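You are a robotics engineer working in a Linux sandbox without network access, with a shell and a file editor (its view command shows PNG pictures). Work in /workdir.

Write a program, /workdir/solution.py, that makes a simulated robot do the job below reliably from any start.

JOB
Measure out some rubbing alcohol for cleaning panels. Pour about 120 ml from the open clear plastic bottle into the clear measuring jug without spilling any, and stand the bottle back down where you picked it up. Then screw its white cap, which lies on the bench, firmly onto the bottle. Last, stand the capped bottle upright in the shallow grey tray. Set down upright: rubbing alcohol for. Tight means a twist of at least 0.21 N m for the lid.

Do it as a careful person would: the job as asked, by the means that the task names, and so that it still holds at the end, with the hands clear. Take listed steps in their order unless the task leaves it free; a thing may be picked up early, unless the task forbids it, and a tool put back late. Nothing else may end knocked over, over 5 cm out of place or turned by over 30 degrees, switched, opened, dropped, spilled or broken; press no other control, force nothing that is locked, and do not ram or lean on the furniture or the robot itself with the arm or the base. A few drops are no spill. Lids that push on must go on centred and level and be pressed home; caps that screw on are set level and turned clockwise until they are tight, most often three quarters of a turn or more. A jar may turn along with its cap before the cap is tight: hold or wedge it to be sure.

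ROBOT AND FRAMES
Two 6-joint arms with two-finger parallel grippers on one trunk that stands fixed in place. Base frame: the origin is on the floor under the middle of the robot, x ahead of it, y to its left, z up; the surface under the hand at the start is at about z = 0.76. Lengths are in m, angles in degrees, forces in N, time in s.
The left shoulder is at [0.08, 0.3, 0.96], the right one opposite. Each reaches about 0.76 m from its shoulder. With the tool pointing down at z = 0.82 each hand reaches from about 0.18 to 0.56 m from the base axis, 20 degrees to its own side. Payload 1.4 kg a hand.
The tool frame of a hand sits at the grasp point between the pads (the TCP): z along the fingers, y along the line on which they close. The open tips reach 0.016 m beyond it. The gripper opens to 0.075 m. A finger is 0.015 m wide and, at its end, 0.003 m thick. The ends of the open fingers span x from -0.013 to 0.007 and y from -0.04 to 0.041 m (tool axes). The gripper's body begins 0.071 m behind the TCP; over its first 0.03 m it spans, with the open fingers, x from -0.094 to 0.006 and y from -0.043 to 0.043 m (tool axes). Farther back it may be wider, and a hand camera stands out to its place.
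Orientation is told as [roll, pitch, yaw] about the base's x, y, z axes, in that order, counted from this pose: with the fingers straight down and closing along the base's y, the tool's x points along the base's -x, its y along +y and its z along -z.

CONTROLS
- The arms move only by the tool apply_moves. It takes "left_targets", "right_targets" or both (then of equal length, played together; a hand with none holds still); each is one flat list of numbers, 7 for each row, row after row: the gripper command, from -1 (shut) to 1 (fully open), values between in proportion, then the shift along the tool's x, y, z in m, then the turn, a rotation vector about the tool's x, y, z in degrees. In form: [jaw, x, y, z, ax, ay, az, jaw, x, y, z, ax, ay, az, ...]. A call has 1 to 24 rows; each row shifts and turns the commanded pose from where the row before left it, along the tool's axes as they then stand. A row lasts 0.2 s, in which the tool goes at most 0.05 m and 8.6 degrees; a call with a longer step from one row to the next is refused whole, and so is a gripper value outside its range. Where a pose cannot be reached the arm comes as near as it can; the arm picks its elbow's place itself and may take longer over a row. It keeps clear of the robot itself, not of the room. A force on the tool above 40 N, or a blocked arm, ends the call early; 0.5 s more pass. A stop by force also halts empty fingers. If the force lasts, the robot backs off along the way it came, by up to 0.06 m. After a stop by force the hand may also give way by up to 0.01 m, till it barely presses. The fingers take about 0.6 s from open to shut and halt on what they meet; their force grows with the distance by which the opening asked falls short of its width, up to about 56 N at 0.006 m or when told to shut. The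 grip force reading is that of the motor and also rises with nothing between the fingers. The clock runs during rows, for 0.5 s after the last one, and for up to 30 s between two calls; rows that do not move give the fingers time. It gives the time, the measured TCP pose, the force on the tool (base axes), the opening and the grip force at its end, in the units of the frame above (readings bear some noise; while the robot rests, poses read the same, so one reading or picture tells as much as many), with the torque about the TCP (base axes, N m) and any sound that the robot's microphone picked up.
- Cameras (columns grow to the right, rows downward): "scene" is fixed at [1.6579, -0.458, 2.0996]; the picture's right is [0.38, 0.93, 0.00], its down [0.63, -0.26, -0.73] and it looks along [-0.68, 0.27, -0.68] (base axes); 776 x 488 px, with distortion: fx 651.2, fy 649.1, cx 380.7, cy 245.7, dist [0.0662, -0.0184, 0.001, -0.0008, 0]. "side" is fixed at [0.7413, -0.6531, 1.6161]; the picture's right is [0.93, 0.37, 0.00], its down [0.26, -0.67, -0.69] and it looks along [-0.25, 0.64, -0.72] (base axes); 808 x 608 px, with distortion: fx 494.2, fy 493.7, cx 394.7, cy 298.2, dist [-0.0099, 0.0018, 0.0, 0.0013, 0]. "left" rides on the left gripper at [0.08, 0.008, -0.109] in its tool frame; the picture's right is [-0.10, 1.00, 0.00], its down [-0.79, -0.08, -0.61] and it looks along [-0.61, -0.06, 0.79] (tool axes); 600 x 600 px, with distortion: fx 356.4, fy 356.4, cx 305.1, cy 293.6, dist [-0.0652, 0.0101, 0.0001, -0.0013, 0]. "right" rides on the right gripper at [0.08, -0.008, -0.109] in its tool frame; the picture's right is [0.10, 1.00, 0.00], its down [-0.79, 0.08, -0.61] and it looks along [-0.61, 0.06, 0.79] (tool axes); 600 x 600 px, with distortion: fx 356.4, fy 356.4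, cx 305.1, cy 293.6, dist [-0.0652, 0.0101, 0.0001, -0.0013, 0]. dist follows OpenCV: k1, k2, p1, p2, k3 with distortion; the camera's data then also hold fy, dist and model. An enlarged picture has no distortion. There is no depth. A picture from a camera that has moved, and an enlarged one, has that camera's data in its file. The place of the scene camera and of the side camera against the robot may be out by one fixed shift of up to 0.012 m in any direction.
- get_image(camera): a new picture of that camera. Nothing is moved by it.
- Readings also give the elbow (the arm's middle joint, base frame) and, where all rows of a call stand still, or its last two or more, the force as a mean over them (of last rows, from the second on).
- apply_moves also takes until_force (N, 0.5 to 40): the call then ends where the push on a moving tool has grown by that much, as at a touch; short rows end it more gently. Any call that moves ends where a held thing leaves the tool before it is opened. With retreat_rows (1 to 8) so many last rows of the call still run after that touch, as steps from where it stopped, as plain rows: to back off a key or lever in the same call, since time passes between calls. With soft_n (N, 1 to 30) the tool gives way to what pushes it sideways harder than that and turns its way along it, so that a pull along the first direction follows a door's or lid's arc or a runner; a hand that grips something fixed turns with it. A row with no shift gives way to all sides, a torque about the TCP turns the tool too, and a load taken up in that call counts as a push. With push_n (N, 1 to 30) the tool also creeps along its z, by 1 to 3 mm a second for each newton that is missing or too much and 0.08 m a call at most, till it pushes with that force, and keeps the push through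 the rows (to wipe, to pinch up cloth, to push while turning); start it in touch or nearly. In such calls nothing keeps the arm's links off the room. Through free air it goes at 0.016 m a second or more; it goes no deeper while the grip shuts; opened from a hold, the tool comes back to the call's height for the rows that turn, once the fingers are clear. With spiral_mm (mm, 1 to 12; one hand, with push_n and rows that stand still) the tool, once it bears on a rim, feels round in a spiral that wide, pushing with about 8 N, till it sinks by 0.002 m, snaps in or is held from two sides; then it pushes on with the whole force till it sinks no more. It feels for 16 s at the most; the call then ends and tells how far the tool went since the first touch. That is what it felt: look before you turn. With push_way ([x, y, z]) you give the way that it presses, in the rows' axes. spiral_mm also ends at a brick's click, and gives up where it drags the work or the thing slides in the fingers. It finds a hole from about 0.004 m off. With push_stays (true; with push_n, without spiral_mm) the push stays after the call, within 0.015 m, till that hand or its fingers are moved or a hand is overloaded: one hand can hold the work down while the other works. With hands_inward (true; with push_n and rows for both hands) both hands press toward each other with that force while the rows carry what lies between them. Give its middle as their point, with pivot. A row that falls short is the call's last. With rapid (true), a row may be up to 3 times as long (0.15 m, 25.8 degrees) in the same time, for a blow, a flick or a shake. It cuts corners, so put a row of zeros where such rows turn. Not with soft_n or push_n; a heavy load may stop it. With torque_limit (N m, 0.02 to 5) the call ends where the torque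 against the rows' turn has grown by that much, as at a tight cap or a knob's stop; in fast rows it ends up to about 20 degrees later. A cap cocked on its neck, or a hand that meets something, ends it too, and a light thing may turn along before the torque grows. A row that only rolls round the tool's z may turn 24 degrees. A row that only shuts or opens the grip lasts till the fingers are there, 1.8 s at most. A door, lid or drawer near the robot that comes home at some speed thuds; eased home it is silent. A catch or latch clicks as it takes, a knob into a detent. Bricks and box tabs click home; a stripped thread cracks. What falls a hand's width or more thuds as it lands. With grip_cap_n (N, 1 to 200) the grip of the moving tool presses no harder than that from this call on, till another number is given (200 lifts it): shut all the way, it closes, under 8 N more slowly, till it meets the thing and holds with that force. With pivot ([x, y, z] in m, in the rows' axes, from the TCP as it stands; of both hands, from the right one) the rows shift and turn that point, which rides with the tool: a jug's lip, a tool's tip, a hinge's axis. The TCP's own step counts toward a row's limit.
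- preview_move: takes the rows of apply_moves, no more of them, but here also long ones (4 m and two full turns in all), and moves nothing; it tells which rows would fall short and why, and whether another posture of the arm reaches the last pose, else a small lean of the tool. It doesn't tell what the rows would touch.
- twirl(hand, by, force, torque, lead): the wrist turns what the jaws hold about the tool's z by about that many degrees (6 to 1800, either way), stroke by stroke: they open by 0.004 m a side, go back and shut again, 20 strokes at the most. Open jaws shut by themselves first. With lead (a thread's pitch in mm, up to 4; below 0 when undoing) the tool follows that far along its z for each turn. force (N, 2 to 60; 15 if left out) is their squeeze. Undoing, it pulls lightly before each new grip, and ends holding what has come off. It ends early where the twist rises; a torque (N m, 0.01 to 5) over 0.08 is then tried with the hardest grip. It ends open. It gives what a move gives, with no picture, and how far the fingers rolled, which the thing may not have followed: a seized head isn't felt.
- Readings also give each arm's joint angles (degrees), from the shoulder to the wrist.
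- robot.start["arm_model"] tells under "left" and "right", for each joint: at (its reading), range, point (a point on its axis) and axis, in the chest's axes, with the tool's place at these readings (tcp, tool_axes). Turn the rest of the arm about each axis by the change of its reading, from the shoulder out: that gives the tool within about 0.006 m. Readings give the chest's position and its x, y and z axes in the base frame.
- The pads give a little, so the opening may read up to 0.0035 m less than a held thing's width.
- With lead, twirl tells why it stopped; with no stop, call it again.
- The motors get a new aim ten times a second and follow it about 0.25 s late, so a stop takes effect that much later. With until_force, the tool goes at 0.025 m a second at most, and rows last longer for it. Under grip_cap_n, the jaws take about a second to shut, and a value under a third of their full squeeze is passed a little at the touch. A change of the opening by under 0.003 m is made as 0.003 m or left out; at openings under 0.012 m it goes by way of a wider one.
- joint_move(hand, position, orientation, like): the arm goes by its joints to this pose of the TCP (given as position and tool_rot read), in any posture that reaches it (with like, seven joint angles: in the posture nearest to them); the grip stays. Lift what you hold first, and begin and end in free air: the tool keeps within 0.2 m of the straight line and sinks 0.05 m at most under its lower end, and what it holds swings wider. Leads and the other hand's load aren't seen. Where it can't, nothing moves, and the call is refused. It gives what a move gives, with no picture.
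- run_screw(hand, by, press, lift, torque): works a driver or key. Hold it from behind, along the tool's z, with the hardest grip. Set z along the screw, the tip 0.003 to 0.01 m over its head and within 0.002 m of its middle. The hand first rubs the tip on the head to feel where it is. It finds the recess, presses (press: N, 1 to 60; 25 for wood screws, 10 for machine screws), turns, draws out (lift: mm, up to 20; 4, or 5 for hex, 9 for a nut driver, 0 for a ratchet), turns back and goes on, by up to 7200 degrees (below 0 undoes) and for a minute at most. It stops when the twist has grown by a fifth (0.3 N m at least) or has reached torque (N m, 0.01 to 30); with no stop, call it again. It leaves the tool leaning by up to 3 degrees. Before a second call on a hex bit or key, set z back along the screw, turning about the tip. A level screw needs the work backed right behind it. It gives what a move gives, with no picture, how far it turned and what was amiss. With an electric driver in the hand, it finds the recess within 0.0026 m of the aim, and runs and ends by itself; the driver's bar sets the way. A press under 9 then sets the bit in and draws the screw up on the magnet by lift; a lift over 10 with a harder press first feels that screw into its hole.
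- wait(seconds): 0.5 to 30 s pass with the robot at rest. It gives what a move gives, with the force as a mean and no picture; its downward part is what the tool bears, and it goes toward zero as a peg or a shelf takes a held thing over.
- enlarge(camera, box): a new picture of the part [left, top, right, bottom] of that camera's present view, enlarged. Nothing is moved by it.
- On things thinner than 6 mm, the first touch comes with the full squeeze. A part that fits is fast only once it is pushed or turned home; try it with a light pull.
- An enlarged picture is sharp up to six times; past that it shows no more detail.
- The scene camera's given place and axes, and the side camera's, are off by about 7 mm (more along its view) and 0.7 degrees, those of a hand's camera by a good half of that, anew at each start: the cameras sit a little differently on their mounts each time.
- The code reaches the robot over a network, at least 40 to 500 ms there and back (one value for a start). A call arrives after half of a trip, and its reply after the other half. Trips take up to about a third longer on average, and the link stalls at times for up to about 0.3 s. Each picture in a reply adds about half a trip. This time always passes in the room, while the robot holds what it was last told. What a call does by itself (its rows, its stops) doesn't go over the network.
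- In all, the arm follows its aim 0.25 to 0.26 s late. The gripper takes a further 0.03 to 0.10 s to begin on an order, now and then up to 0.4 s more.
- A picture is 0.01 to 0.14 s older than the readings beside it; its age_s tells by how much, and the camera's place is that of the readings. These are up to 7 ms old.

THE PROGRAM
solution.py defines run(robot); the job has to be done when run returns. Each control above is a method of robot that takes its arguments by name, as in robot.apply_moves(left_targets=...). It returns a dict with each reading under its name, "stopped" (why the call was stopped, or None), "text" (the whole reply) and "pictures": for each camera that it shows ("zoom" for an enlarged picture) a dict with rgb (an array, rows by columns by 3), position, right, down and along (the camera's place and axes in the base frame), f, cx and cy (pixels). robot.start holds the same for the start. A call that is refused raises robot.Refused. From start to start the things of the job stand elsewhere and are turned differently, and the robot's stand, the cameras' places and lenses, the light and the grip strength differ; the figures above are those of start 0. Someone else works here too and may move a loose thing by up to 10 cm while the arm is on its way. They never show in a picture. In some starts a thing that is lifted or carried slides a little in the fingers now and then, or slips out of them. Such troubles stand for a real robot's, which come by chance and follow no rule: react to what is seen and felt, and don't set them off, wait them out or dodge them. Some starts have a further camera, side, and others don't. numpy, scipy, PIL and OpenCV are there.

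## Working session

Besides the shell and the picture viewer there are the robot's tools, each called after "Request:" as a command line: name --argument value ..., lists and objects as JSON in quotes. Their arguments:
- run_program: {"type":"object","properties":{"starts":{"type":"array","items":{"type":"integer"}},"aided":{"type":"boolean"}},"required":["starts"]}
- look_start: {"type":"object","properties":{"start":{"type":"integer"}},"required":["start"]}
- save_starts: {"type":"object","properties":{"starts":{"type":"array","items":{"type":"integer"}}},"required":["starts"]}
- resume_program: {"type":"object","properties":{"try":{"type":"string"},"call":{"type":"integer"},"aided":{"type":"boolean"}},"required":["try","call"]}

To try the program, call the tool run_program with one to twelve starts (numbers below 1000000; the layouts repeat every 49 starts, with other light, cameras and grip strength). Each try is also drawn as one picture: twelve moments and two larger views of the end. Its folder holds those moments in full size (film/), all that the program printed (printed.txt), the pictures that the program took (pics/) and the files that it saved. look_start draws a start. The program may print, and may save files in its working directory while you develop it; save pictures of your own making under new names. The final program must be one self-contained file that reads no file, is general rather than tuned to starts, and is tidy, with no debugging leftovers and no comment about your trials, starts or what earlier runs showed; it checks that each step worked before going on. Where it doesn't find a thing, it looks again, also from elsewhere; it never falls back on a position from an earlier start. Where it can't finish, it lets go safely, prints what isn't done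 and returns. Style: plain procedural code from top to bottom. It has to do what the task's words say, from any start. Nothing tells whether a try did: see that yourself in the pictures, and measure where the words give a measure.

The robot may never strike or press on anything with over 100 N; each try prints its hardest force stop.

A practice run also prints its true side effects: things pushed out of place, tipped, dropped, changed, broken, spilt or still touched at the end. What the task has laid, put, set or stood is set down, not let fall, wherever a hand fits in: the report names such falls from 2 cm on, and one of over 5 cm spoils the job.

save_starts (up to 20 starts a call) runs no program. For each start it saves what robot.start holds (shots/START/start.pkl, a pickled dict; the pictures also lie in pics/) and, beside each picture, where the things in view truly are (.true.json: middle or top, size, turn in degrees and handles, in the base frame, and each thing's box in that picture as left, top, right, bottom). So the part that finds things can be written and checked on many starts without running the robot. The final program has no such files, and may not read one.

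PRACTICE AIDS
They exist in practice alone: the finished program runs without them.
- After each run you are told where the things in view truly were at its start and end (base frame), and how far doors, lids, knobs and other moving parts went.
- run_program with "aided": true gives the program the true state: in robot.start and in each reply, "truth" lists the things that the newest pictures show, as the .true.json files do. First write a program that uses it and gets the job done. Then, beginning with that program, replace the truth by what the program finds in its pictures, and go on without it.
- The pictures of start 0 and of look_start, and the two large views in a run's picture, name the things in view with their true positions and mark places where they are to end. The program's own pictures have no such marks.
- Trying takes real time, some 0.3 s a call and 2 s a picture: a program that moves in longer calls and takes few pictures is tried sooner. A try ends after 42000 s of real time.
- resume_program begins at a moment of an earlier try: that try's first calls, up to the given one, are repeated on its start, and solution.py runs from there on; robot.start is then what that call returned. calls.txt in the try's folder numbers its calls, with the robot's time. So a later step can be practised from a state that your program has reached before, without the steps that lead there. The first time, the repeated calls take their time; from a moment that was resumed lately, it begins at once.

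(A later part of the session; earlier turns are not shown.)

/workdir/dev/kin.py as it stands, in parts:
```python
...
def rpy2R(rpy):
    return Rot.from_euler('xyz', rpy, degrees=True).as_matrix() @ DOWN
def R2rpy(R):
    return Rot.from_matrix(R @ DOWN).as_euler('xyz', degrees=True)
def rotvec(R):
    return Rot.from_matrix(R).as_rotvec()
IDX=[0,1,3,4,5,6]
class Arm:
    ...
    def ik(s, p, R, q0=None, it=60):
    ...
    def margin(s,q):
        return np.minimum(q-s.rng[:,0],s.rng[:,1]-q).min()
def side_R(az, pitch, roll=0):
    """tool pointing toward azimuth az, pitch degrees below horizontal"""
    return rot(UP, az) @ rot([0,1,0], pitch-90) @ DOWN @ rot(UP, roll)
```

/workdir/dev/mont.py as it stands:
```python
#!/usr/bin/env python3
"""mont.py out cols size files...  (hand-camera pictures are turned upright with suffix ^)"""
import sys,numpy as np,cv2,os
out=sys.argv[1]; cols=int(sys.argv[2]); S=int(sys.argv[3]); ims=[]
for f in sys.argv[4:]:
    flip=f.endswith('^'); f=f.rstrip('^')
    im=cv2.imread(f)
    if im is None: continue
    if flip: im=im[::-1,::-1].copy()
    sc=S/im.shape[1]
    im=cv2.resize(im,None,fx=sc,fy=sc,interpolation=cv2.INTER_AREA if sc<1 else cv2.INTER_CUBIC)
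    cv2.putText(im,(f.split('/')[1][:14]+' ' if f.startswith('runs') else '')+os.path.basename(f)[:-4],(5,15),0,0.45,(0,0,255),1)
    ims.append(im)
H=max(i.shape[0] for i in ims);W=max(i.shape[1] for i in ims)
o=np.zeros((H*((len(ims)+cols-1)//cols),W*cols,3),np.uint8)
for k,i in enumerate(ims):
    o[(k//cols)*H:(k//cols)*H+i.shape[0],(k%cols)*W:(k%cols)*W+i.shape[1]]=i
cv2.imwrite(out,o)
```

View /workdir/v/a.png

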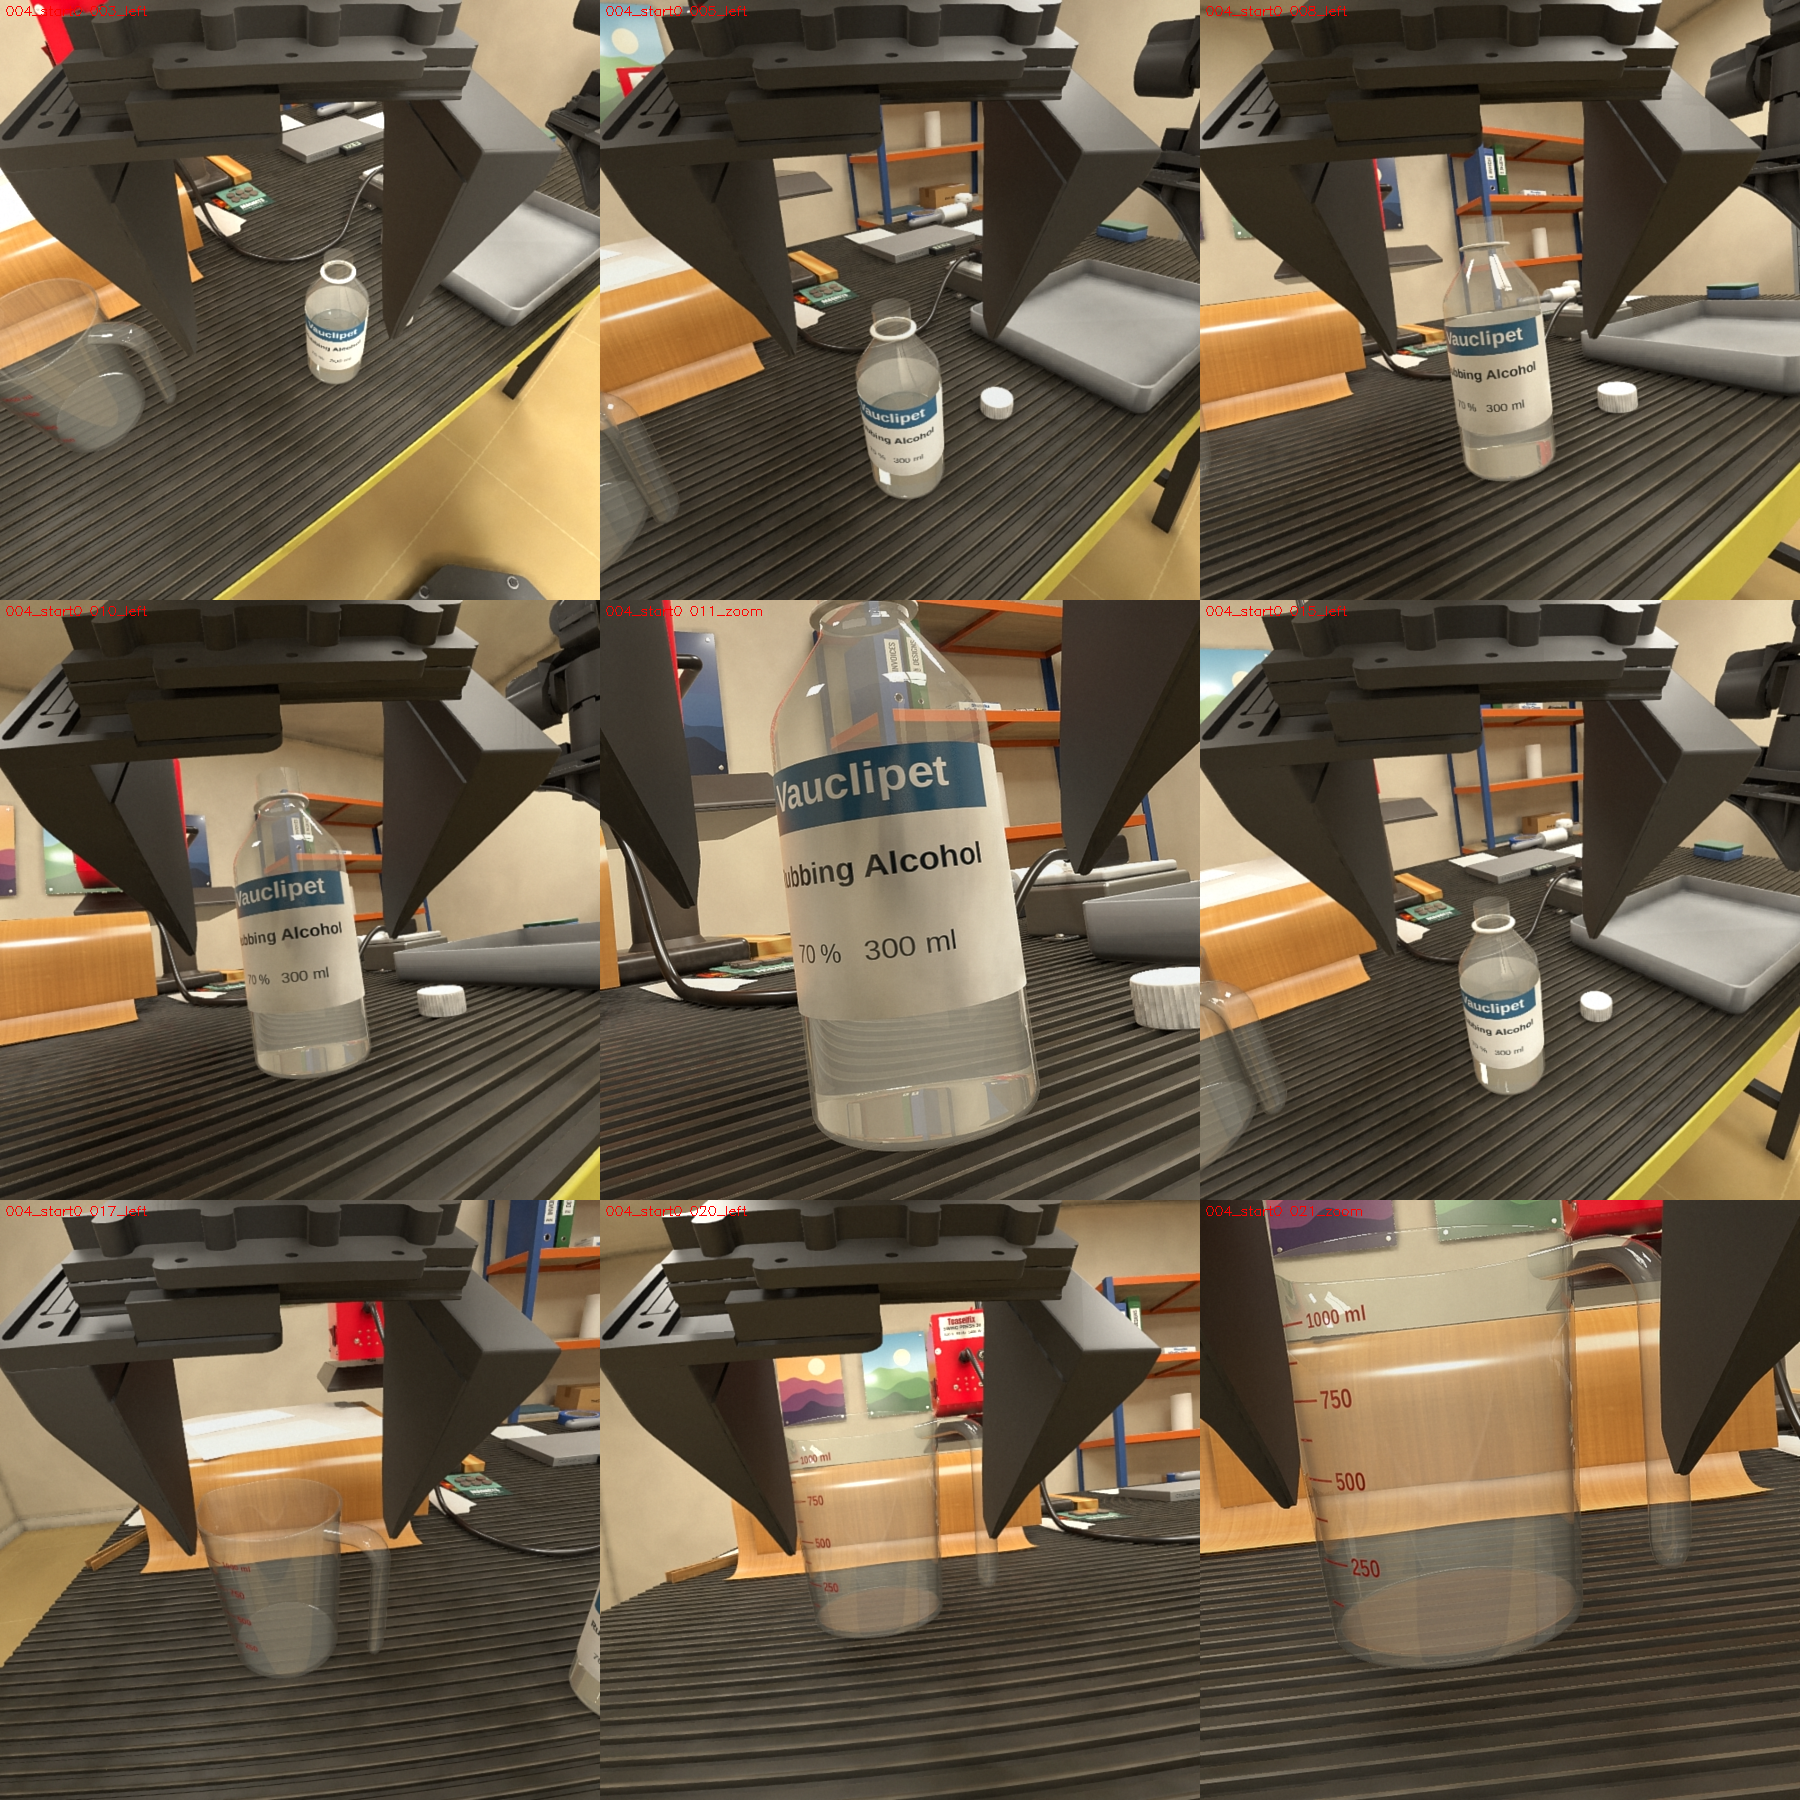

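```bash
cd /workdir; cat > dev/cam.py <<'E'
import numpy as np, cv2, json, pickle, os
def loadpic(path):
    path=path[:-4] if path.endswith('.png') else path
    d=json.load(open(path+'.json'))
    for k in ('position','right','down','along','dist'):
        if k in d: d[k]=np.array(d[k],float)
    d['rgb']=cv2.imread(path+'.png')[:,:,::-1].copy()
    return d
def proj(pic,P):
    P=np.asarray(P,float); d=P-pic['position']
    z=d@pic['along']; x=d@pic['right']/z; y=d@pic['down']/z
    if 'dist' in pic:
        k1,k2,p1,p2,k3=pic['dist']; r2=x*x+y*y; s=1+k1*r2+k2*r2*r2+k3*r2**3
        x,y=x*s+2*p1*x*y+p2*(r2+2*x*x), y*s+p1*(r2+2*y*y)+2*p2*x*y
    return np.stack([pic['cx']+pic['f']*x,pic['cy']+pic.get('fy',pic['f'])*y],-1)
def circ(c,r,n=48):
    t=np.linspace(0,2*np.pi,n)
    return np.c_[c[0]+r*np.cos(t),c[1]+r*np.sin(t),np.full(n,c[2])]
def draw(im,uv,col,sc=1):
    if np.abs(uv).max()<5000: cv2.polylines(im,[np.round(((uv+.5)*sc-.5)*16).astype(np.int32)],False,col,1,cv2.LINE_AA,4)
E
cat > dev/ov.py <<'E'
import sys; sys.path.insert(0,'dev')
from cam import *
P='runs/004_start0/pics/'
for n in ('003','005','010','020'):
    p=loadpic(P+n+'_left'); im=p['rgb'][:,:,::-1].copy()
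    for c,r in (([.474,.085,.76],.031),([.474,.085,.918],.014),([.48,-.03,.776],.016),([.569,.324,.76],.047),([.569,.324,.905],.06)):
        draw(im,proj(p,circ(c,r)),(0,255,0))
    cv2.imwrite(f'v/o{n}.png',im)
log=pickle.load(open('runs/004_start0/log.pkl','rb'))
print(log[1][1]['text']); print(log[1][1]['taken']); print(log[1][1]['truth'])
E
python3 dev/ov.py; python3 dev/mont.py v/a.png 2 600 v/o003.png^ v/o005.png^ v/o010.png^ v/o020.png^
```

```text
taken

[{'name': 'rubbing alcohol bottle', 'centre': [0.474, 0.085, 0.839], 'size': [0.062, 0.062, 0.158], 'yaw': -140.0, 'tilt': 0, 'foot_top_z': [0.76, 0.918]}, {'name': 'measuring jug', 'centre': [0.569, 0.324, 0.832], 'size': [0.173, 0.12, 0.145], 'yaw': -126.0, 'tilt': 0, 'foot_top_z': [0.76, 0.905], 'handles': [[0.522, 0.26, 0.84]]}, {'name': 'tray for finished work', 'top': [0.5, -0.27, 0.764], 'size': [0.284, 0.224], 'yaw': -90.0}, {'name': 'tray for finished work', 'centre': [0.5, -0.27, 0.777], 'size': [0.3, 0.24, 0.035], 'yaw': -90.0, 'tilt': 0, 'foot_top_z': [0.76, 0.795]}, {'name': 'lid', 'centre': [0.48, -0.03, 0.768], 'size': [0.032, 0.032, 0.016], 'yaw': -90.0, 'tilt': 0, 'foot_top_z': [0.76, 0.776]}, {'name': 'press plug', 'centre': [0.715, -0.25, 0.814], 'size': [0.034, 0.04, 0.045], 'yaw': -180.0, 'tilt': 0, 'foot_top_z': [0.791, 0.836]}, {'name': 'press cord', 'centre': [0.788, 0.034, 0.855], 'corners': [[0.981, 0.148, 1.076], [0.922, 0.156, 1.056], [0.656, -0.049, 0.765], [0.715, -0.216, 0.824]], 'top_z': 1.076}]
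```

View /workdir/v/a.png

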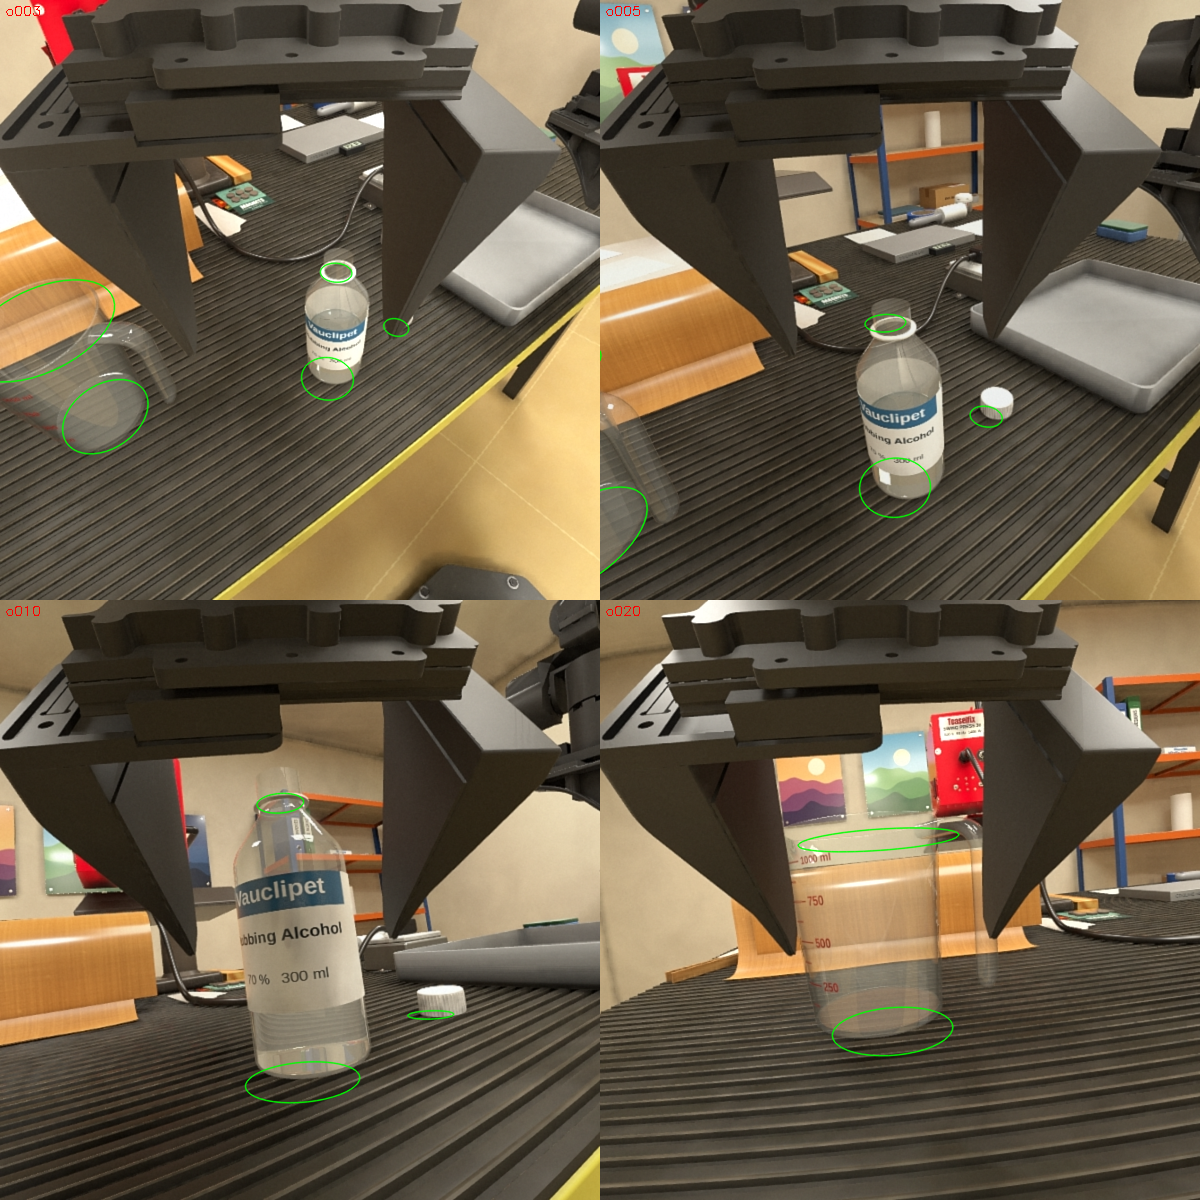

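```bash
cd /workdir; cat > dev/rect.py <<'E'
import sys; sys.path.insert(0,'dev')
from cam import *
import matplotlib
E
python3 dev/rect.py; cat > dev/rect.py <<'E'
import sys; sys.path.insert(0,'dev')
from cam import *
outs=[]
for f in ('shots/26/pics/000_scene','shots/42/pics/000_side','shots/0/pics/000_left'):
    p=loadpic(f)
    xs=np.arange(0.25,0.85,0.001); ys=np.arange(-0.1,0.5,0.001)
    X,Y=np.meshgrid(xs,ys)
    uv=proj(p,np.stack([X,Y,np.full_like(X,.76)],-1)).astype(np.float32)
    im=cv2.remap(p['rgb'],uv[...,0],uv[...,1],cv2.INTER_CUBIC)
    g=im.mean(2); g=g-cv2.GaussianBlur(g,(0,0),6); g[np.abs(g)>15]=0
    F=np.abs(np.fft.fft2(g,(2048,8192))); fx=np.fft.fftfreq(8192,0.001); F[:,(fx<40)]=0
    pr=F.max(0)
    from scipy.signal import find_peaks
    k,_=find_peaks(pr,distance=40); k=k[np.argsort(-pr[k])[:6]]
    print([(round(1000/fx[i],2),int(pr[i]/1000)) for i in k])
    outs.append(np.clip(im[:,:,::-1]*2.0,0,255).astype(np.uint8))
cv2.imwrite('v/a.png',np.hstack(outs))
E
python3 dev/rect.py
```

```text
[(np.float64(14.2), 654), (np.float64(7.1), 250), (np.float64(4.74), 109), (np.float64(15.26), 100), (np.float64(13.26), 90), (np.float64(16.52), 63)]
[(np.float64(14.2), 471), (np.float64(4.74), 214), (np.float64(2.36), 143), (np.float64(3.55), 118), (np.float64(7.08), 116), (np.float64(19.79), 109)]
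[(np.float64(15.06), 163), (np.float64(24.17), 48), (np.float64(19.28), 48), (np.float64(7.81), 47), (np.float64(16.62), 45), (np.float64(13.39), 40)]Traceback (most recent call last):
  File "/workdir/dev/rect.py", line 3, in <module>
    import matplotlib
ModuleNotFoundError: No module named 'matplotlib'
```

View /workdir/v/a.png

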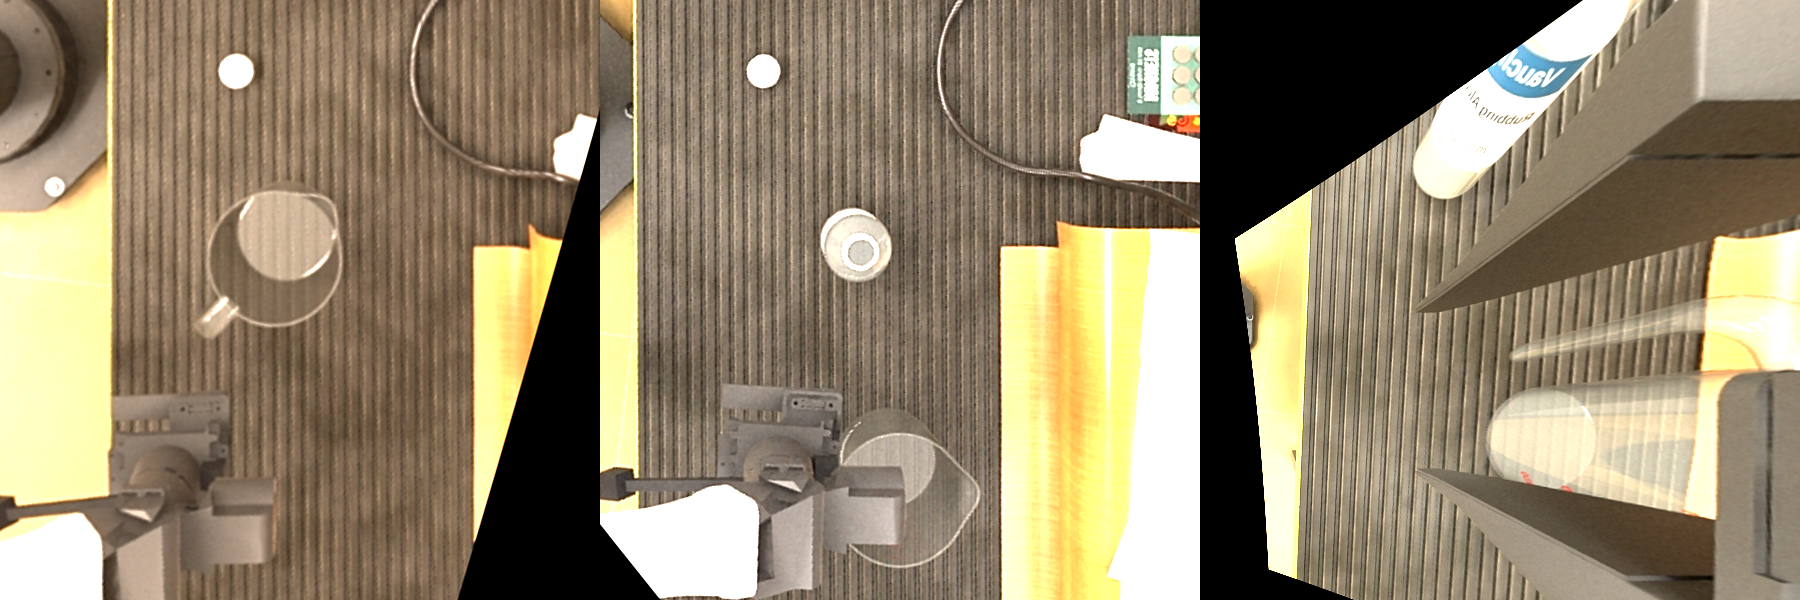

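```bash
cd /workdir; cat > dev/x2.py <<'E'
import pickle
def run(robot):
    st=robot.start
    arms={h:Arm(st,h) for h in ('left','right')}
    T={t['name'][:4]:t for t in st['truth'] if 'centre' in t}
    cap=np.array(T['lid']['centre'])
    log=[]
    rng=np.random.default_rng(1)
    robot.apply_moves(left_targets=[1,0,0,-0.04,0,0,0]*2,right_targets=[1,0,0,-0.04,0,0,0]*2)
    for h,sg in (('left',1),('right',-1)):
        A=arms[h]; n=0; q=A.at
        P=st['pictures'][h]; R0=rpy2R(st[h+'_tool_rot'])
        cp=R0.T@(P['position']-np.array(st[h+'_position'])); cR=R0.T@np.c_[P['right'],P['down'],P['along']]
        while n<18:
            p=np.array([rng.uniform(.3,.6),sg*rng.uniform(-.1,.35),rng.uniform(1.0,1.06)])
            az=np.degrees(np.arctan2(p[1]-sg*.3,p[0]-.06))
            R=side_R(az+rng.uniform(-45,45),rng.uniform(25,90),rng.uniform(-100,100))
            qq,e=A.ik(p,R)
            if e>3e-4 or A.margin(qq)<5: continue
            c=(R@cR).T@(cap-p-R@cp); u=c[:2]/c[2]
            if c[2]<0 or abs(u[0])>.6 or not(-.7<u[1]<-.15): continue
            try: r=robot.joint_move(hand=h,position=list(map(float,p)),orientation=list(map(float,R2rpy(R))))
            except robot.Refused as e: print(e); continue
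            r=robot.wait(seconds=0.5)
            im=robot.get_image(camera=h); n+=1
            log.append((h,p,R,r,im['pictures'][h]))
        robot.joint_move(hand=h,position=[.3,sg*.4,1.0],orientation=[0,0,0])
    pickle.dump((st,log),open('log.pkl','wb'))
E
cat dev/kin.py dev/x2.py > solution.py
cat > dev/mat.py <<'E'
import numpy as np, cv2
from scipy.spatial.transform import Rotation as Rot
from scipy.optimize import minimize
BENCH=0.76; RIB=0.0142
def cam_axes(pic): return np.c_[pic['right'],pic['down'],pic['along']]
def pixel_rays(pic,uv):
    K=np.array([[pic['f'],0,pic['cx']],[0,pic.get('fy',pic['f']),pic['cy']],[0,0,1]])
    n=cv2.undistortPoints(np.asarray(uv,float).reshape(-1,1,2),K,np.asarray(pic.get('dist',np.zeros(5)),float)).reshape(-1,2)
    return np.c_[n,np.ones(len(n))]
def level(pic,dbg=False):
    C=pic['position'].copy(); A=Rot.from_matrix(cam_axes(pic)).as_matrix()
    g=np.log(pic['rgb'].mean(2).astype(np.float32)+10)
    H,W=g.shape
    v,u=np.mgrid[0:H,0:W]
    n=pixel_rays(pic,np.c_[u.ravel(),v.ravel()]).reshape(H,W,3).astype(np.float32)
    d=n@A.T.astype(np.float32); d/=np.linalg.norm(d,axis=2,keepdims=True)
    bright=cv2.blur(pic['rgb'].mean(2).astype(np.float32),(7,7))
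    ok=(d[...,2]<-0.3)&(cv2.dilate(bright,np.ones((7,7)))<125)
    gs=cv2.GaussianBlur(g,(0,0),0.8)
    gx,gy=cv2.Sobel(gs,-1,1,0,ksize=-1)/32,cv2.Sobel(gs,-1,0,1,ksize=-1)/32
    a,b,c=(cv2.GaussianBlur(t,(0,0),3) for t in (gx*gx,gx*gy,gy*gy))
    coh=np.hypot(a-c,2*b)/(a+c+1e-5); th=0.5*np.arctan2(2*b,a-c)
    sel=ok&(coh>0.6); sel[:4]=sel[-4:]=False; sel[:,:4]=sel[:,-4:]=False
    s=np.zeros_like(sel); s[::3,::3]=True; s&=sel
    if s.sum()<300: return None
    uv=np.c_[u[s],v[s]]; t=np.c_[-np.sin(th[s]),np.cos(th[s])]
    N=np.cross(pixel_rays(pic,uv-t),pixel_rays(pic,uv+t))@A.T; N/=np.linalg.norm(N,axis=1,keepdims=True)
    y=np.array([0,1.,0])
    for wd in (0.2,0.15,0.1,0.07,0.05,0.03,0.03,0.03):
        w=np.clip(1-(N@y/wd)**2,0,1)**2
        y=np.linalg.eigh((N*w[:,None]).T@N)[1][:,0]; y*=np.sign(y[1])
    ax=np.cross(y,[0,1,0]); A=Rot.from_rotvec(ax).as_matrix()@A
    m=np.zeros((H,W),np.float32); m[s]=w>0.3
    m=(cv2.blur(m,(15,15))*9>0.6)&ok
    sig=np.clip(g-cv2.GaussianBlur(g,(0,0),8),-0.25,0.25)[m]
    d=n[m]@A.T
    phi=np.arctan2(d[:,0],-d[:,2])
    edges=np.arange(-1.3,1.3,0.002); prof=np.histogram(phi,edges,weights=sig)[0]; ph=edges[:-1]+0.001
    ph=ph[prof!=0];prof=prof[prof!=0]
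    hs=C[2]-BENCH+np.arange(-0.03,0.03,0.0005); best=(0,)
    for de in np.radians(np.arange(-9,9,0.15)):
        E=np.exp(2j*np.pi/RIB*hs[:,None]*np.tan(ph+de)).astype(np.complex64)
        sc=np.abs(E@prof)**2+np.abs((E*E)@prof)**2+np.abs((E*E*E)@prof)**2
        if sc.max()>best[0]: best=(sc.max(),de,hs[sc.argmax()])
    A=Rot.from_rotvec([0,-best[1],0]).as_matrix()@A
    step=max(1,len(sig)//25000); d=(n[m]@A.T)[::step]; sig=sig[::step]
    def amp(x):
        r=d@Rot.from_rotvec(x[:3]*0.003).as_matrix().T
        E=np.exp(2j*np.pi/RIB*(best[2]+x[3]*0.001)*r[:,0]/-r[:,2])
        return np.array([E@sig,(E*E)@sig,(E*E*E)@sig])/np.sqrt(len(sig)*(sig@sig))
    res=minimize(lambda x:-np.sum(np.abs(amp(x))**2),np.zeros(4),method='BFGS',options={'gtol':1e-4})
    A=Rot.from_rotvec(res.x[:3]*0.003).as_matrix()@A
    C[2]=BENCH+best[2]+res.x[3]*0.001
    return dict(A=A,C=C,q=-res.fun,amp=amp(res.x),n=int(m.sum()),mask=m)
E
```

```text
(no output)
```

Request:
run_program --starts '[0,3]' --aided true

```text
start 0: the program ran to its end; ended at 125 s after 111 calls; force stops 0; side effects: none; picture: runs/005_start0/film.png
truly, at the start (base frame, m): rubbing alcohol bottle middle [0.474, 0.085, 0.839], turned -140.0 degrees; measuring jug middle [0.569, 0.324, 0.832], turned -126.0 degrees; tray for finished work top [0.5, -0.27, 0.764], turned -90.0 degrees; tray for finished work middle [0.5, -0.27, 0.777], turned -90.0 degrees; lid middle [0.48, -0.03, 0.768], turned -90.0 degrees; press plug middle [0.715, -0.25, 0.814], turned -180.0 degrees
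truly, at the end (base frame, m): rubbing alcohol bottle middle [0.474, 0.085, 0.839], turned -140.0 degrees; measuring jug middle [0.569, 0.324, 0.832], turned -126.0 degrees; tray for finished work top [0.5, -0.27, 0.764], turned -90.0 degrees; tray for finished work middle [0.5, -0.27, 0.777], turned -90.0 degrees

start 3: the program ran to its end; ended at 105 s after 111 calls; force stops 0; side effects: none; picture: runs/005_start3/film.png
truly, at the start (base frame, m): rubbing alcohol bottle middle [0.451, 0.023, 0.839], turned 130.0 degrees; measuring jug middle [0.507, 0.259, 0.832], turned -153.0 degrees; tray for finished work top [0.47, -0.301, 0.764], turned -103.0 degrees; tray for finished work middle [0.47, -0.301, 0.777], turned -103.0 degrees; lid middle [0.48, -0.08, 0.768], turned -90.0 degrees; press plug middle [0.715, -0.3, 0.814], turned -180.0 degrees
truly, at the end (base frame, m): rubbing alcohol bottle middle [0.451, 0.023, 0.839], turned 130.0 degrees; measuring jug middle [0.507, 0.259, 0.832], turned -153.0 degrees; tray for finished work top [0.47, -0.301, 0.764], turned -103.0 degrees; tray for finished work middle [0.47, -0.301, 0.777], turned -103.0 degrees; lid middle [0.48, -0.08, 0.768], turned -90.0 degrees
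```

```bash
cd /workdir; cat > dev/t_mat.py <<'E'
import sys,time; sys.path.insert(0,'dev')
from kin import *; from cam import *; from mat import *
np.set_printoptions(precision=2,suppress=True,linewidth=200)
for run,cap in (('005_start0',[.48,-.03,.768]),('005_start3',[.48,-.08,.768])):
    st,log=pickle.load(open(f'runs/{run}/log.pkl','rb')); out=[]
    for h,p,R,r,pic in log:
        t=time.time(); L=level(pic)
        if L is None: print('none'); continue
        w=np.degrees(rotvec(L['A']@Rot.from_matrix(cam_axes(pic)).as_matrix().T))
        p2=dict(pic,position=L['C'],right=L['A'][:,0],down=L['A'][:,1],along=L['A'][:,2])
        uv=proj(p2,cap)
        m=(pic['rgb'].min(2)>150).astype(np.uint8); m=cv2.morphologyEx(m,cv2.MORPH_OPEN,np.ones((5,5)))
        n,lab,stt,cen=cv2.connectedComponentsWithStats(m)
        dist=np.linalg.norm(np.array(cap)-L['C']); ar=(356*0.015/dist)**2*np.pi
        ks=[k for k in range(1,n) if 0.6*ar<stt[k,4]<2.5*ar and np.linalg.norm(cen[k]-uv)<40]
        dxy=None
        if ks:
            k=min(ks,key=lambda k:np.linalg.norm(cen[k]-uv)); d=L['A']@pixel_rays(pic,cen[k])[0]
            P=L['C']+d*(0.768-L['C'][2])/d[2]; dxy=(np.array(cap)-P)[:2]*1000
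        print(h[0],np.array(r[h+'_joint angles'])[IDX].round(0),'rot',w,'dz %.1f'%((L['C'][2]-pic['position'][2])*1000),'dxy',dxy,'q %.3f'%L['q'],L['n'],'%.1fs'%(time.time()-t))
        out.append((h,r,{k:v for k,v in pic.items() if k!='rgb'},L['A'],L['C'],dxy,L['q']))
    pickle.dump((st['arm_model'],st['chest position'],out),open(f'dev/cal_{run}.pkl','wb'))
E
python3 dev/t_mat.py
```

```text
l [ 39.  34.  49.  66.  92. -46.] rot [ 4.05 -0.27 -0.71] dz -3.3 dxy [ 1.82 -6.4 ] q 0.214 49174 0.7s
l [ 23.  -5. 100.  64.  97.  32.] rot [ 3.63  0.67 -1.16] dz -6.2 dxy [3.87 4.16] q 0.334 81171 0.4s
l [ 54.   1. 107.  43. 118. -54.] rot [ 4.32 -0.91 -0.67] dz -0.4 dxy [ 2.18 -1.  ] q 0.282 45333 0.5s
l [ 37. -15. 125.  23.  94.  51.] rot [ 4.24 -0.17  0.18] dz -11.3 dxy [5.97 0.29] q 0.423 43137 0.5s
l [ 44.  23.  68.  64.  94. 102.] rot [ 4.38 -0.76 -0.65] dz -19.8 dxy [ 3.68 -0.98] q 0.313 43821 0.6s
l [ 28.  -5. 102.  46.  92. -13.] rot [ 3.75  0.33 -0.51] dz -2.7 dxy [4.3  0.77] q 0.307 44352 0.6s
l [ 23. -19. 118.  37.  75. -80.] rot [ 3.41  0.58 -0.14] dz -3.9 dxy [ 1.56 -0.41] q 0.251 39734 0.6s
l [45. 10. 85. 50. 92. -6.] rot [ 4.16 -0.83 -0.47] dz -4.4 dxy [ 4.6  -2.37] q 0.328 28674 0.4s
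l [ 43.  -8. 108.  41. 103. -19.] rot [ 4.11 -0.55 -0.46] dz -2.4 dxy [3.05 1.41] q 0.300 29220 0.4s
l [ 45. -19. 134.   9.  90. -93.] rot [3.85 0.04 0.34] dz -3.6 dxy [ 3.03 -0.78] q 0.210 33579 0.5s
l [23. 26. 59. 75. 74. 55.] rot [ 3.91  0.16 -0.96] dz -12.6 dxy [ 3.53 -4.31] q 0.267 60984 0.4s
l [ 32.  -4. 107.  50.  88.  71.] rot [ 4.09 -0.03 -0.58] dz -13.9 dxy [4.8  0.97] q 0.342 56601 0.4s
l [ 17.  31.  66.  48.  58. -94.] rot [ 3.37  0.72 -0.36] dz -5.6 dxy [ 3.32 -6.27] q 0.201 55206 0.6s
l [  3.  14.  93.  33.  52. -86.] rot [2.68 1.13 0.15] dz -5.8 dxy None q 0.214 48951 0.7s
l [ 44. -13. 121.  33. 104.  99.] rot [ 4.43 -0.51 -0.09] dz -18.3 dxy [6.4  1.22] q 0.323 43587 0.6s
l [ 36.  32.  48.  80.  85. -23.] rot [ 4.05 -0.44 -1.08] dz -3.2 dxy [ 2.71 -4.93] q 0.306 39105 0.6s
l [36.  4. 90. 61. 87. -6.] rot [ 3.92 -0.37 -0.96] dz -4.4 dxy [ 4.16 -1.08] q 0.362 43110 0.5s
l [36. 33. 55. 58. 90. 58.] rot [ 4.26 -0.34 -0.34] dz -14.5 dxy [ 6.08 -2.27] q 0.362 53271 0.4s
r [43. 27. 63. 62. 93. 88.] rot [ 5.29 -4.54 -0.88] dz 6.0 dxy [-19.65  13.05] q 0.272 63234 0.5s
r [ 47. -34. 138.  12. 109. -47.] rot [ 6.01 -3.88 -0.56] dz 4.3 dxy [-22.57  -4.41] q 0.379 27189 0.4s
r [22.  4. 96. 66. 88. 90.] rot [ 3.35 -6.65 -1.28] dz 2.7 dxy [-15.75   3.08] q 0.324 45873 0.6s
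r [28. -0. 97. 58. 86. 21.] rot [ 3.88 -5.43 -1.39] dz -4.3 dxy [-17.3    7.36] q 0.313 53964 0.4s
r [ 30.  19.  76.  78.  95. 108.] rot [ 4.27 -6.21 -1.59] dz 5.4 dxy [-15.38   5.91] q 0.311 48932 0.6s
r [30. -3. 99. 52. 65. 37.] rot [ 3.78 -4.9  -1.05] dz -1.4 dxy [-21.81   8.61] q 0.338 45873 0.6s
r [ 37.  31.  56.  83.  82. -47.] rot [ 3.64 -5.53 -1.75] dz -9.9 dxy [-22.13   9.26] q 0.243 54270 0.5s
r [23. -2. 95. 72. 79. 43.] rot [ 3.33 -5.96 -1.26] dz -5.8 dxy [-19.22   5.27] q 0.306 46125 0.5s
r [ 56.   0. 104.  32. 107.  65.] rot [ 6.37 -3.14 -0.4 ] dz 8.2 dxy [-23.38  16.25] q 0.409 45162 0.5s
r [ 10.   2. 103.  42.  69. -99.] rot [ 1.56 -6.64 -1.37] dz 11.4 dxy [-18.76  -1.74] q 0.265 25011 0.5s
r [ 24. -23. 125.  27.  88. -38.] rot [ 3.78 -5.62 -0.87] dz 5.4 dxy [-16.87   1.5 ] q 0.348 41553 0.5s
r [ 25.  12.  83.  70.  90. -43.] rot [ 3.23 -6.12 -1.62] dz -8.1 dxy [-18.04   1.96] q 0.264 28926 0.5s
r [ 24.  40.  40.  80.  92. -45.] rot [ 3.19 -6.09 -1.33] dz -9.1 dxy [-18.7    3.75] q 0.237 60003 0.5s
r [-12. -19. 122.  47.  55. -92.] rot [-0.95 -6.74 -1.28] dz 8.3 dxy [-16.59  -6.7 ] q 0.222 16299 0.4s
r [ 35.   6.  88.  67.  79. -47.] rot [ 3.67 -5.17 -1.58] dz -4.1 dxy [-20.5    7.22] q 0.277 41263 0.5s
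r [19. 14. 81. 64. 88. 54.] rot [ 3.15 -6.37 -1.25] dz -2.3 dxy [-14.07   4.36] q 0.295 47610 0.5s
r [ 40. -32. 131.  37. 120.  21.] rot [ 5.9  -5.07 -0.43] dz 2.3 dxy [-19.96   7.26] q 0.402 21456 0.3s
r [51. 23. 64. 62. 97. 68.] rot [ 5.71 -3.74 -1.07] dz 2.8 dxy [-23.02  17.53] q 0.326 65088 0.5s
l [  45.   -0.  100.   49.   80. -111.] rot [1.87 1.37 1.62] dz -7.3 dxy [1.14 4.12] q 0.237 29682 0.5s
l [  33.  -12.  107.   67.   76. -108.] rot [ 1.57 -9.44  1.56] dz -28.2 dxy None q 0.239 19476 0.4s
l [ 38.  33.  49.  65.  92. -46.] rot [1.06 0.69 1.52] dz -4.2 dxy [-1.38  1.47] q 0.252 26208 0.4s
l [ 64. -10. 123.  14. 105. -79.] rot [1.5  0.68 1.23] dz -6.4 dxy [-2.84  3.4 ] q 0.280 18756 0.4s
l [ 44.  23.  68.  64.  94. 102.] rot [ 2.03 -0.08  1.71] dz -11.8 dxy [ 3.29 -1.09] q 0.309 31040 0.5s
l [ 28.  -5. 102.  46.  92. -13.] rot [0.68 0.78 1.37] dz -1.6 dxy [3.91 4.82] q 0.333 37215 0.5s
l [ 24. -19. 118.  37.  75. -80.] rot [0.17 1.95 0.88] dz -4.4 dxy None q 0.269 30595 0.5s
l [45. 10. 86. 50. 92. -6.] rot [1.3  0.36 1.61] dz -3.1 dxy [-0.99  0.78] q 0.351 24075 0.4s
l [ 44.  -7. 108.  41. 103. -19.] rot [0.89 0.46 1.24] dz -2.1 dxy [-2.26  3.2 ] q 0.350 25002 0.4s
l [ 45. -19. 134.   9.  90. -93.] rot [0.85 1.83 1.13] dz -5.1 dxy [-12.49   3.49] q 0.278 30627 0.5s
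l [23. 25. 60. 75. 74. 55.] rot [1.74 0.73 1.72] dz -5.2 dxy [ 5.07 -2.66] q 0.275 48528 0.6s
l [ 32.  -4. 107.  50.  89.  71.] rot [1.6  0.35 1.95] dz -6.9 dxy [4.17 1.81] q 0.340 44045 0.6s
l [ 17.  31.  67.  48.  58. -94.] rot [1.05 2.23 1.26] dz -5.6 dxy [0.37 3.8 ] q 0.233 48204 0.7s
l [  3.  14.  93.  33.  51. -86.] rot [-0.12  2.31  1.13] dz -7.6 dxy [-1.65  7.38] q 0.227 35505 0.6s
l [ 44. -13. 121.  33. 104.  99.] rot [1.56 0.17 2.05] dz -8.7 dxy [4.22 1.37] q 0.308 35158 0.5s
l [ 36.  31.  49.  80.  85. -23.] rot [1.5  0.46 1.44] dz -1.7 dxy [-1.07 -0.98] q 0.334 25722 0.5s
l [36.  4. 90. 61. 87. -6.] rot [1.26 0.42 1.43] dz -2.4 dxy [-2.96  2.06] q 0.378 33264 0.5s
l [ 58.  13.  89.  39. 124. 102.] rot [ 1.6  -0.49  1.63] dz -10.5 dxy [ 4.29 -0.12] q 0.380 32130 0.4s
r [ 16.  -6. 103.  57.  89.  61.] rot [-1.85 -2.61  1.58] dz -9.4 dxy [-3.31 -5.51] q 0.393 28251 0.4s
r [22.  4. 96. 66. 88. 90.] rot [-1.45 -2.6   2.05] dz -8.7 dxy [-8.08 -6.09] q 0.370 30951 0.5s
r [  9.   7.  90.  66.  81. -87.] rot [-1.5  -2.21  2.17] dz 0.0 dxy [-2.17  9.83] q 0.341 17604 0.4s
r [28. -0. 97. 58. 86. 20.] rot [-1.27 -2.63  1.7 ] dz -3.5 dxy [ 3.12 -1.85] q 0.346 35172 0.5s
r [ 30.  19.  76.  78.  95. 108.] rot [-1.22 -2.34  2.2 ] dz -7.1 dxy [-9.49 -3.21] q 0.363 34272 0.5s
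r [30. -3. 99. 52. 65. 37.] rot [-1.02 -3.51  0.96] dz -8.3 dxy [0.95 1.6 ] q 0.360 29466 0.4s
r [23. -3. 95. 72. 79. 43.] rot [-1.17 -2.96  2.08] dz -8.3 dxy [-2.85 -3.79] q 0.364 18981 0.4s
r [ 18.  23.  66.  83.  85. -73.] rot [-1.07 -2.34  2.43] dz -1.4 dxy [-0.76 12.09] q 0.297 22347 0.5s
r [ 10.   2. 102.  43.  69. -99.] rot [-1.99 -2.39  1.46] dz 5.6 dxy [-4.23 10.41] q 0.287 17865 0.4s
r [ 31.  21.  70.  58. 108.  97.] rot [-1.98 -2.    1.39] dz -5.1 dxy None q 0.331 27009 0.5s
r [ 24. -23. 125.  28.  89. -37.] rot [-1.86 -2.38  1.04] dz 5.2 dxy [0.48 3.78] q 0.344 34784 0.5s
r [ 25.  12.  83.  70.  90. -43.] rot [-0.73 -2.36  2.24] dz -3.8 dxy [3.51 5.45] q 0.374 20736 0.4s
r [ 24.  39.  41.  79.  92. -46.] rot [-1.19 -2.04  2.23] dz 0.4 dxy [3.47 9.09] q 0.321 35316 0.6s
r [-12. -19. 120.  48.  55. -91.] rot [-2.19 -2.32  1.45] dz 3.2 dxy [-0.03  5.49] q 0.348 11268 0.3s
r [ 22.  16.  79.  77.  92. 102.] rot [-1.33 -2.31  2.26] dz -6.9 dxy [-9.41 -3.7 ] q 0.358 36099 0.5s
r [19. 15. 80. 64. 89. 55.] rot [-1.46 -2.64  2.13] dz -9.5 dxy [-2.54 -5.14] q 0.373 35046 0.5s
r [48. 36. 47. 80. 92. 55.] rot [-0.78 -2.8   2.2 ] dz -6.7 dxy [-0.83  2.56] q 0.316 53910 0.4s
r [ 41.  21.  76.  54. 109. -68.] rot [-1.78 -1.54  1.9 ] dz 1.9 dxy [-1.63 15.93] q 0.295 25956 0.5s
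```

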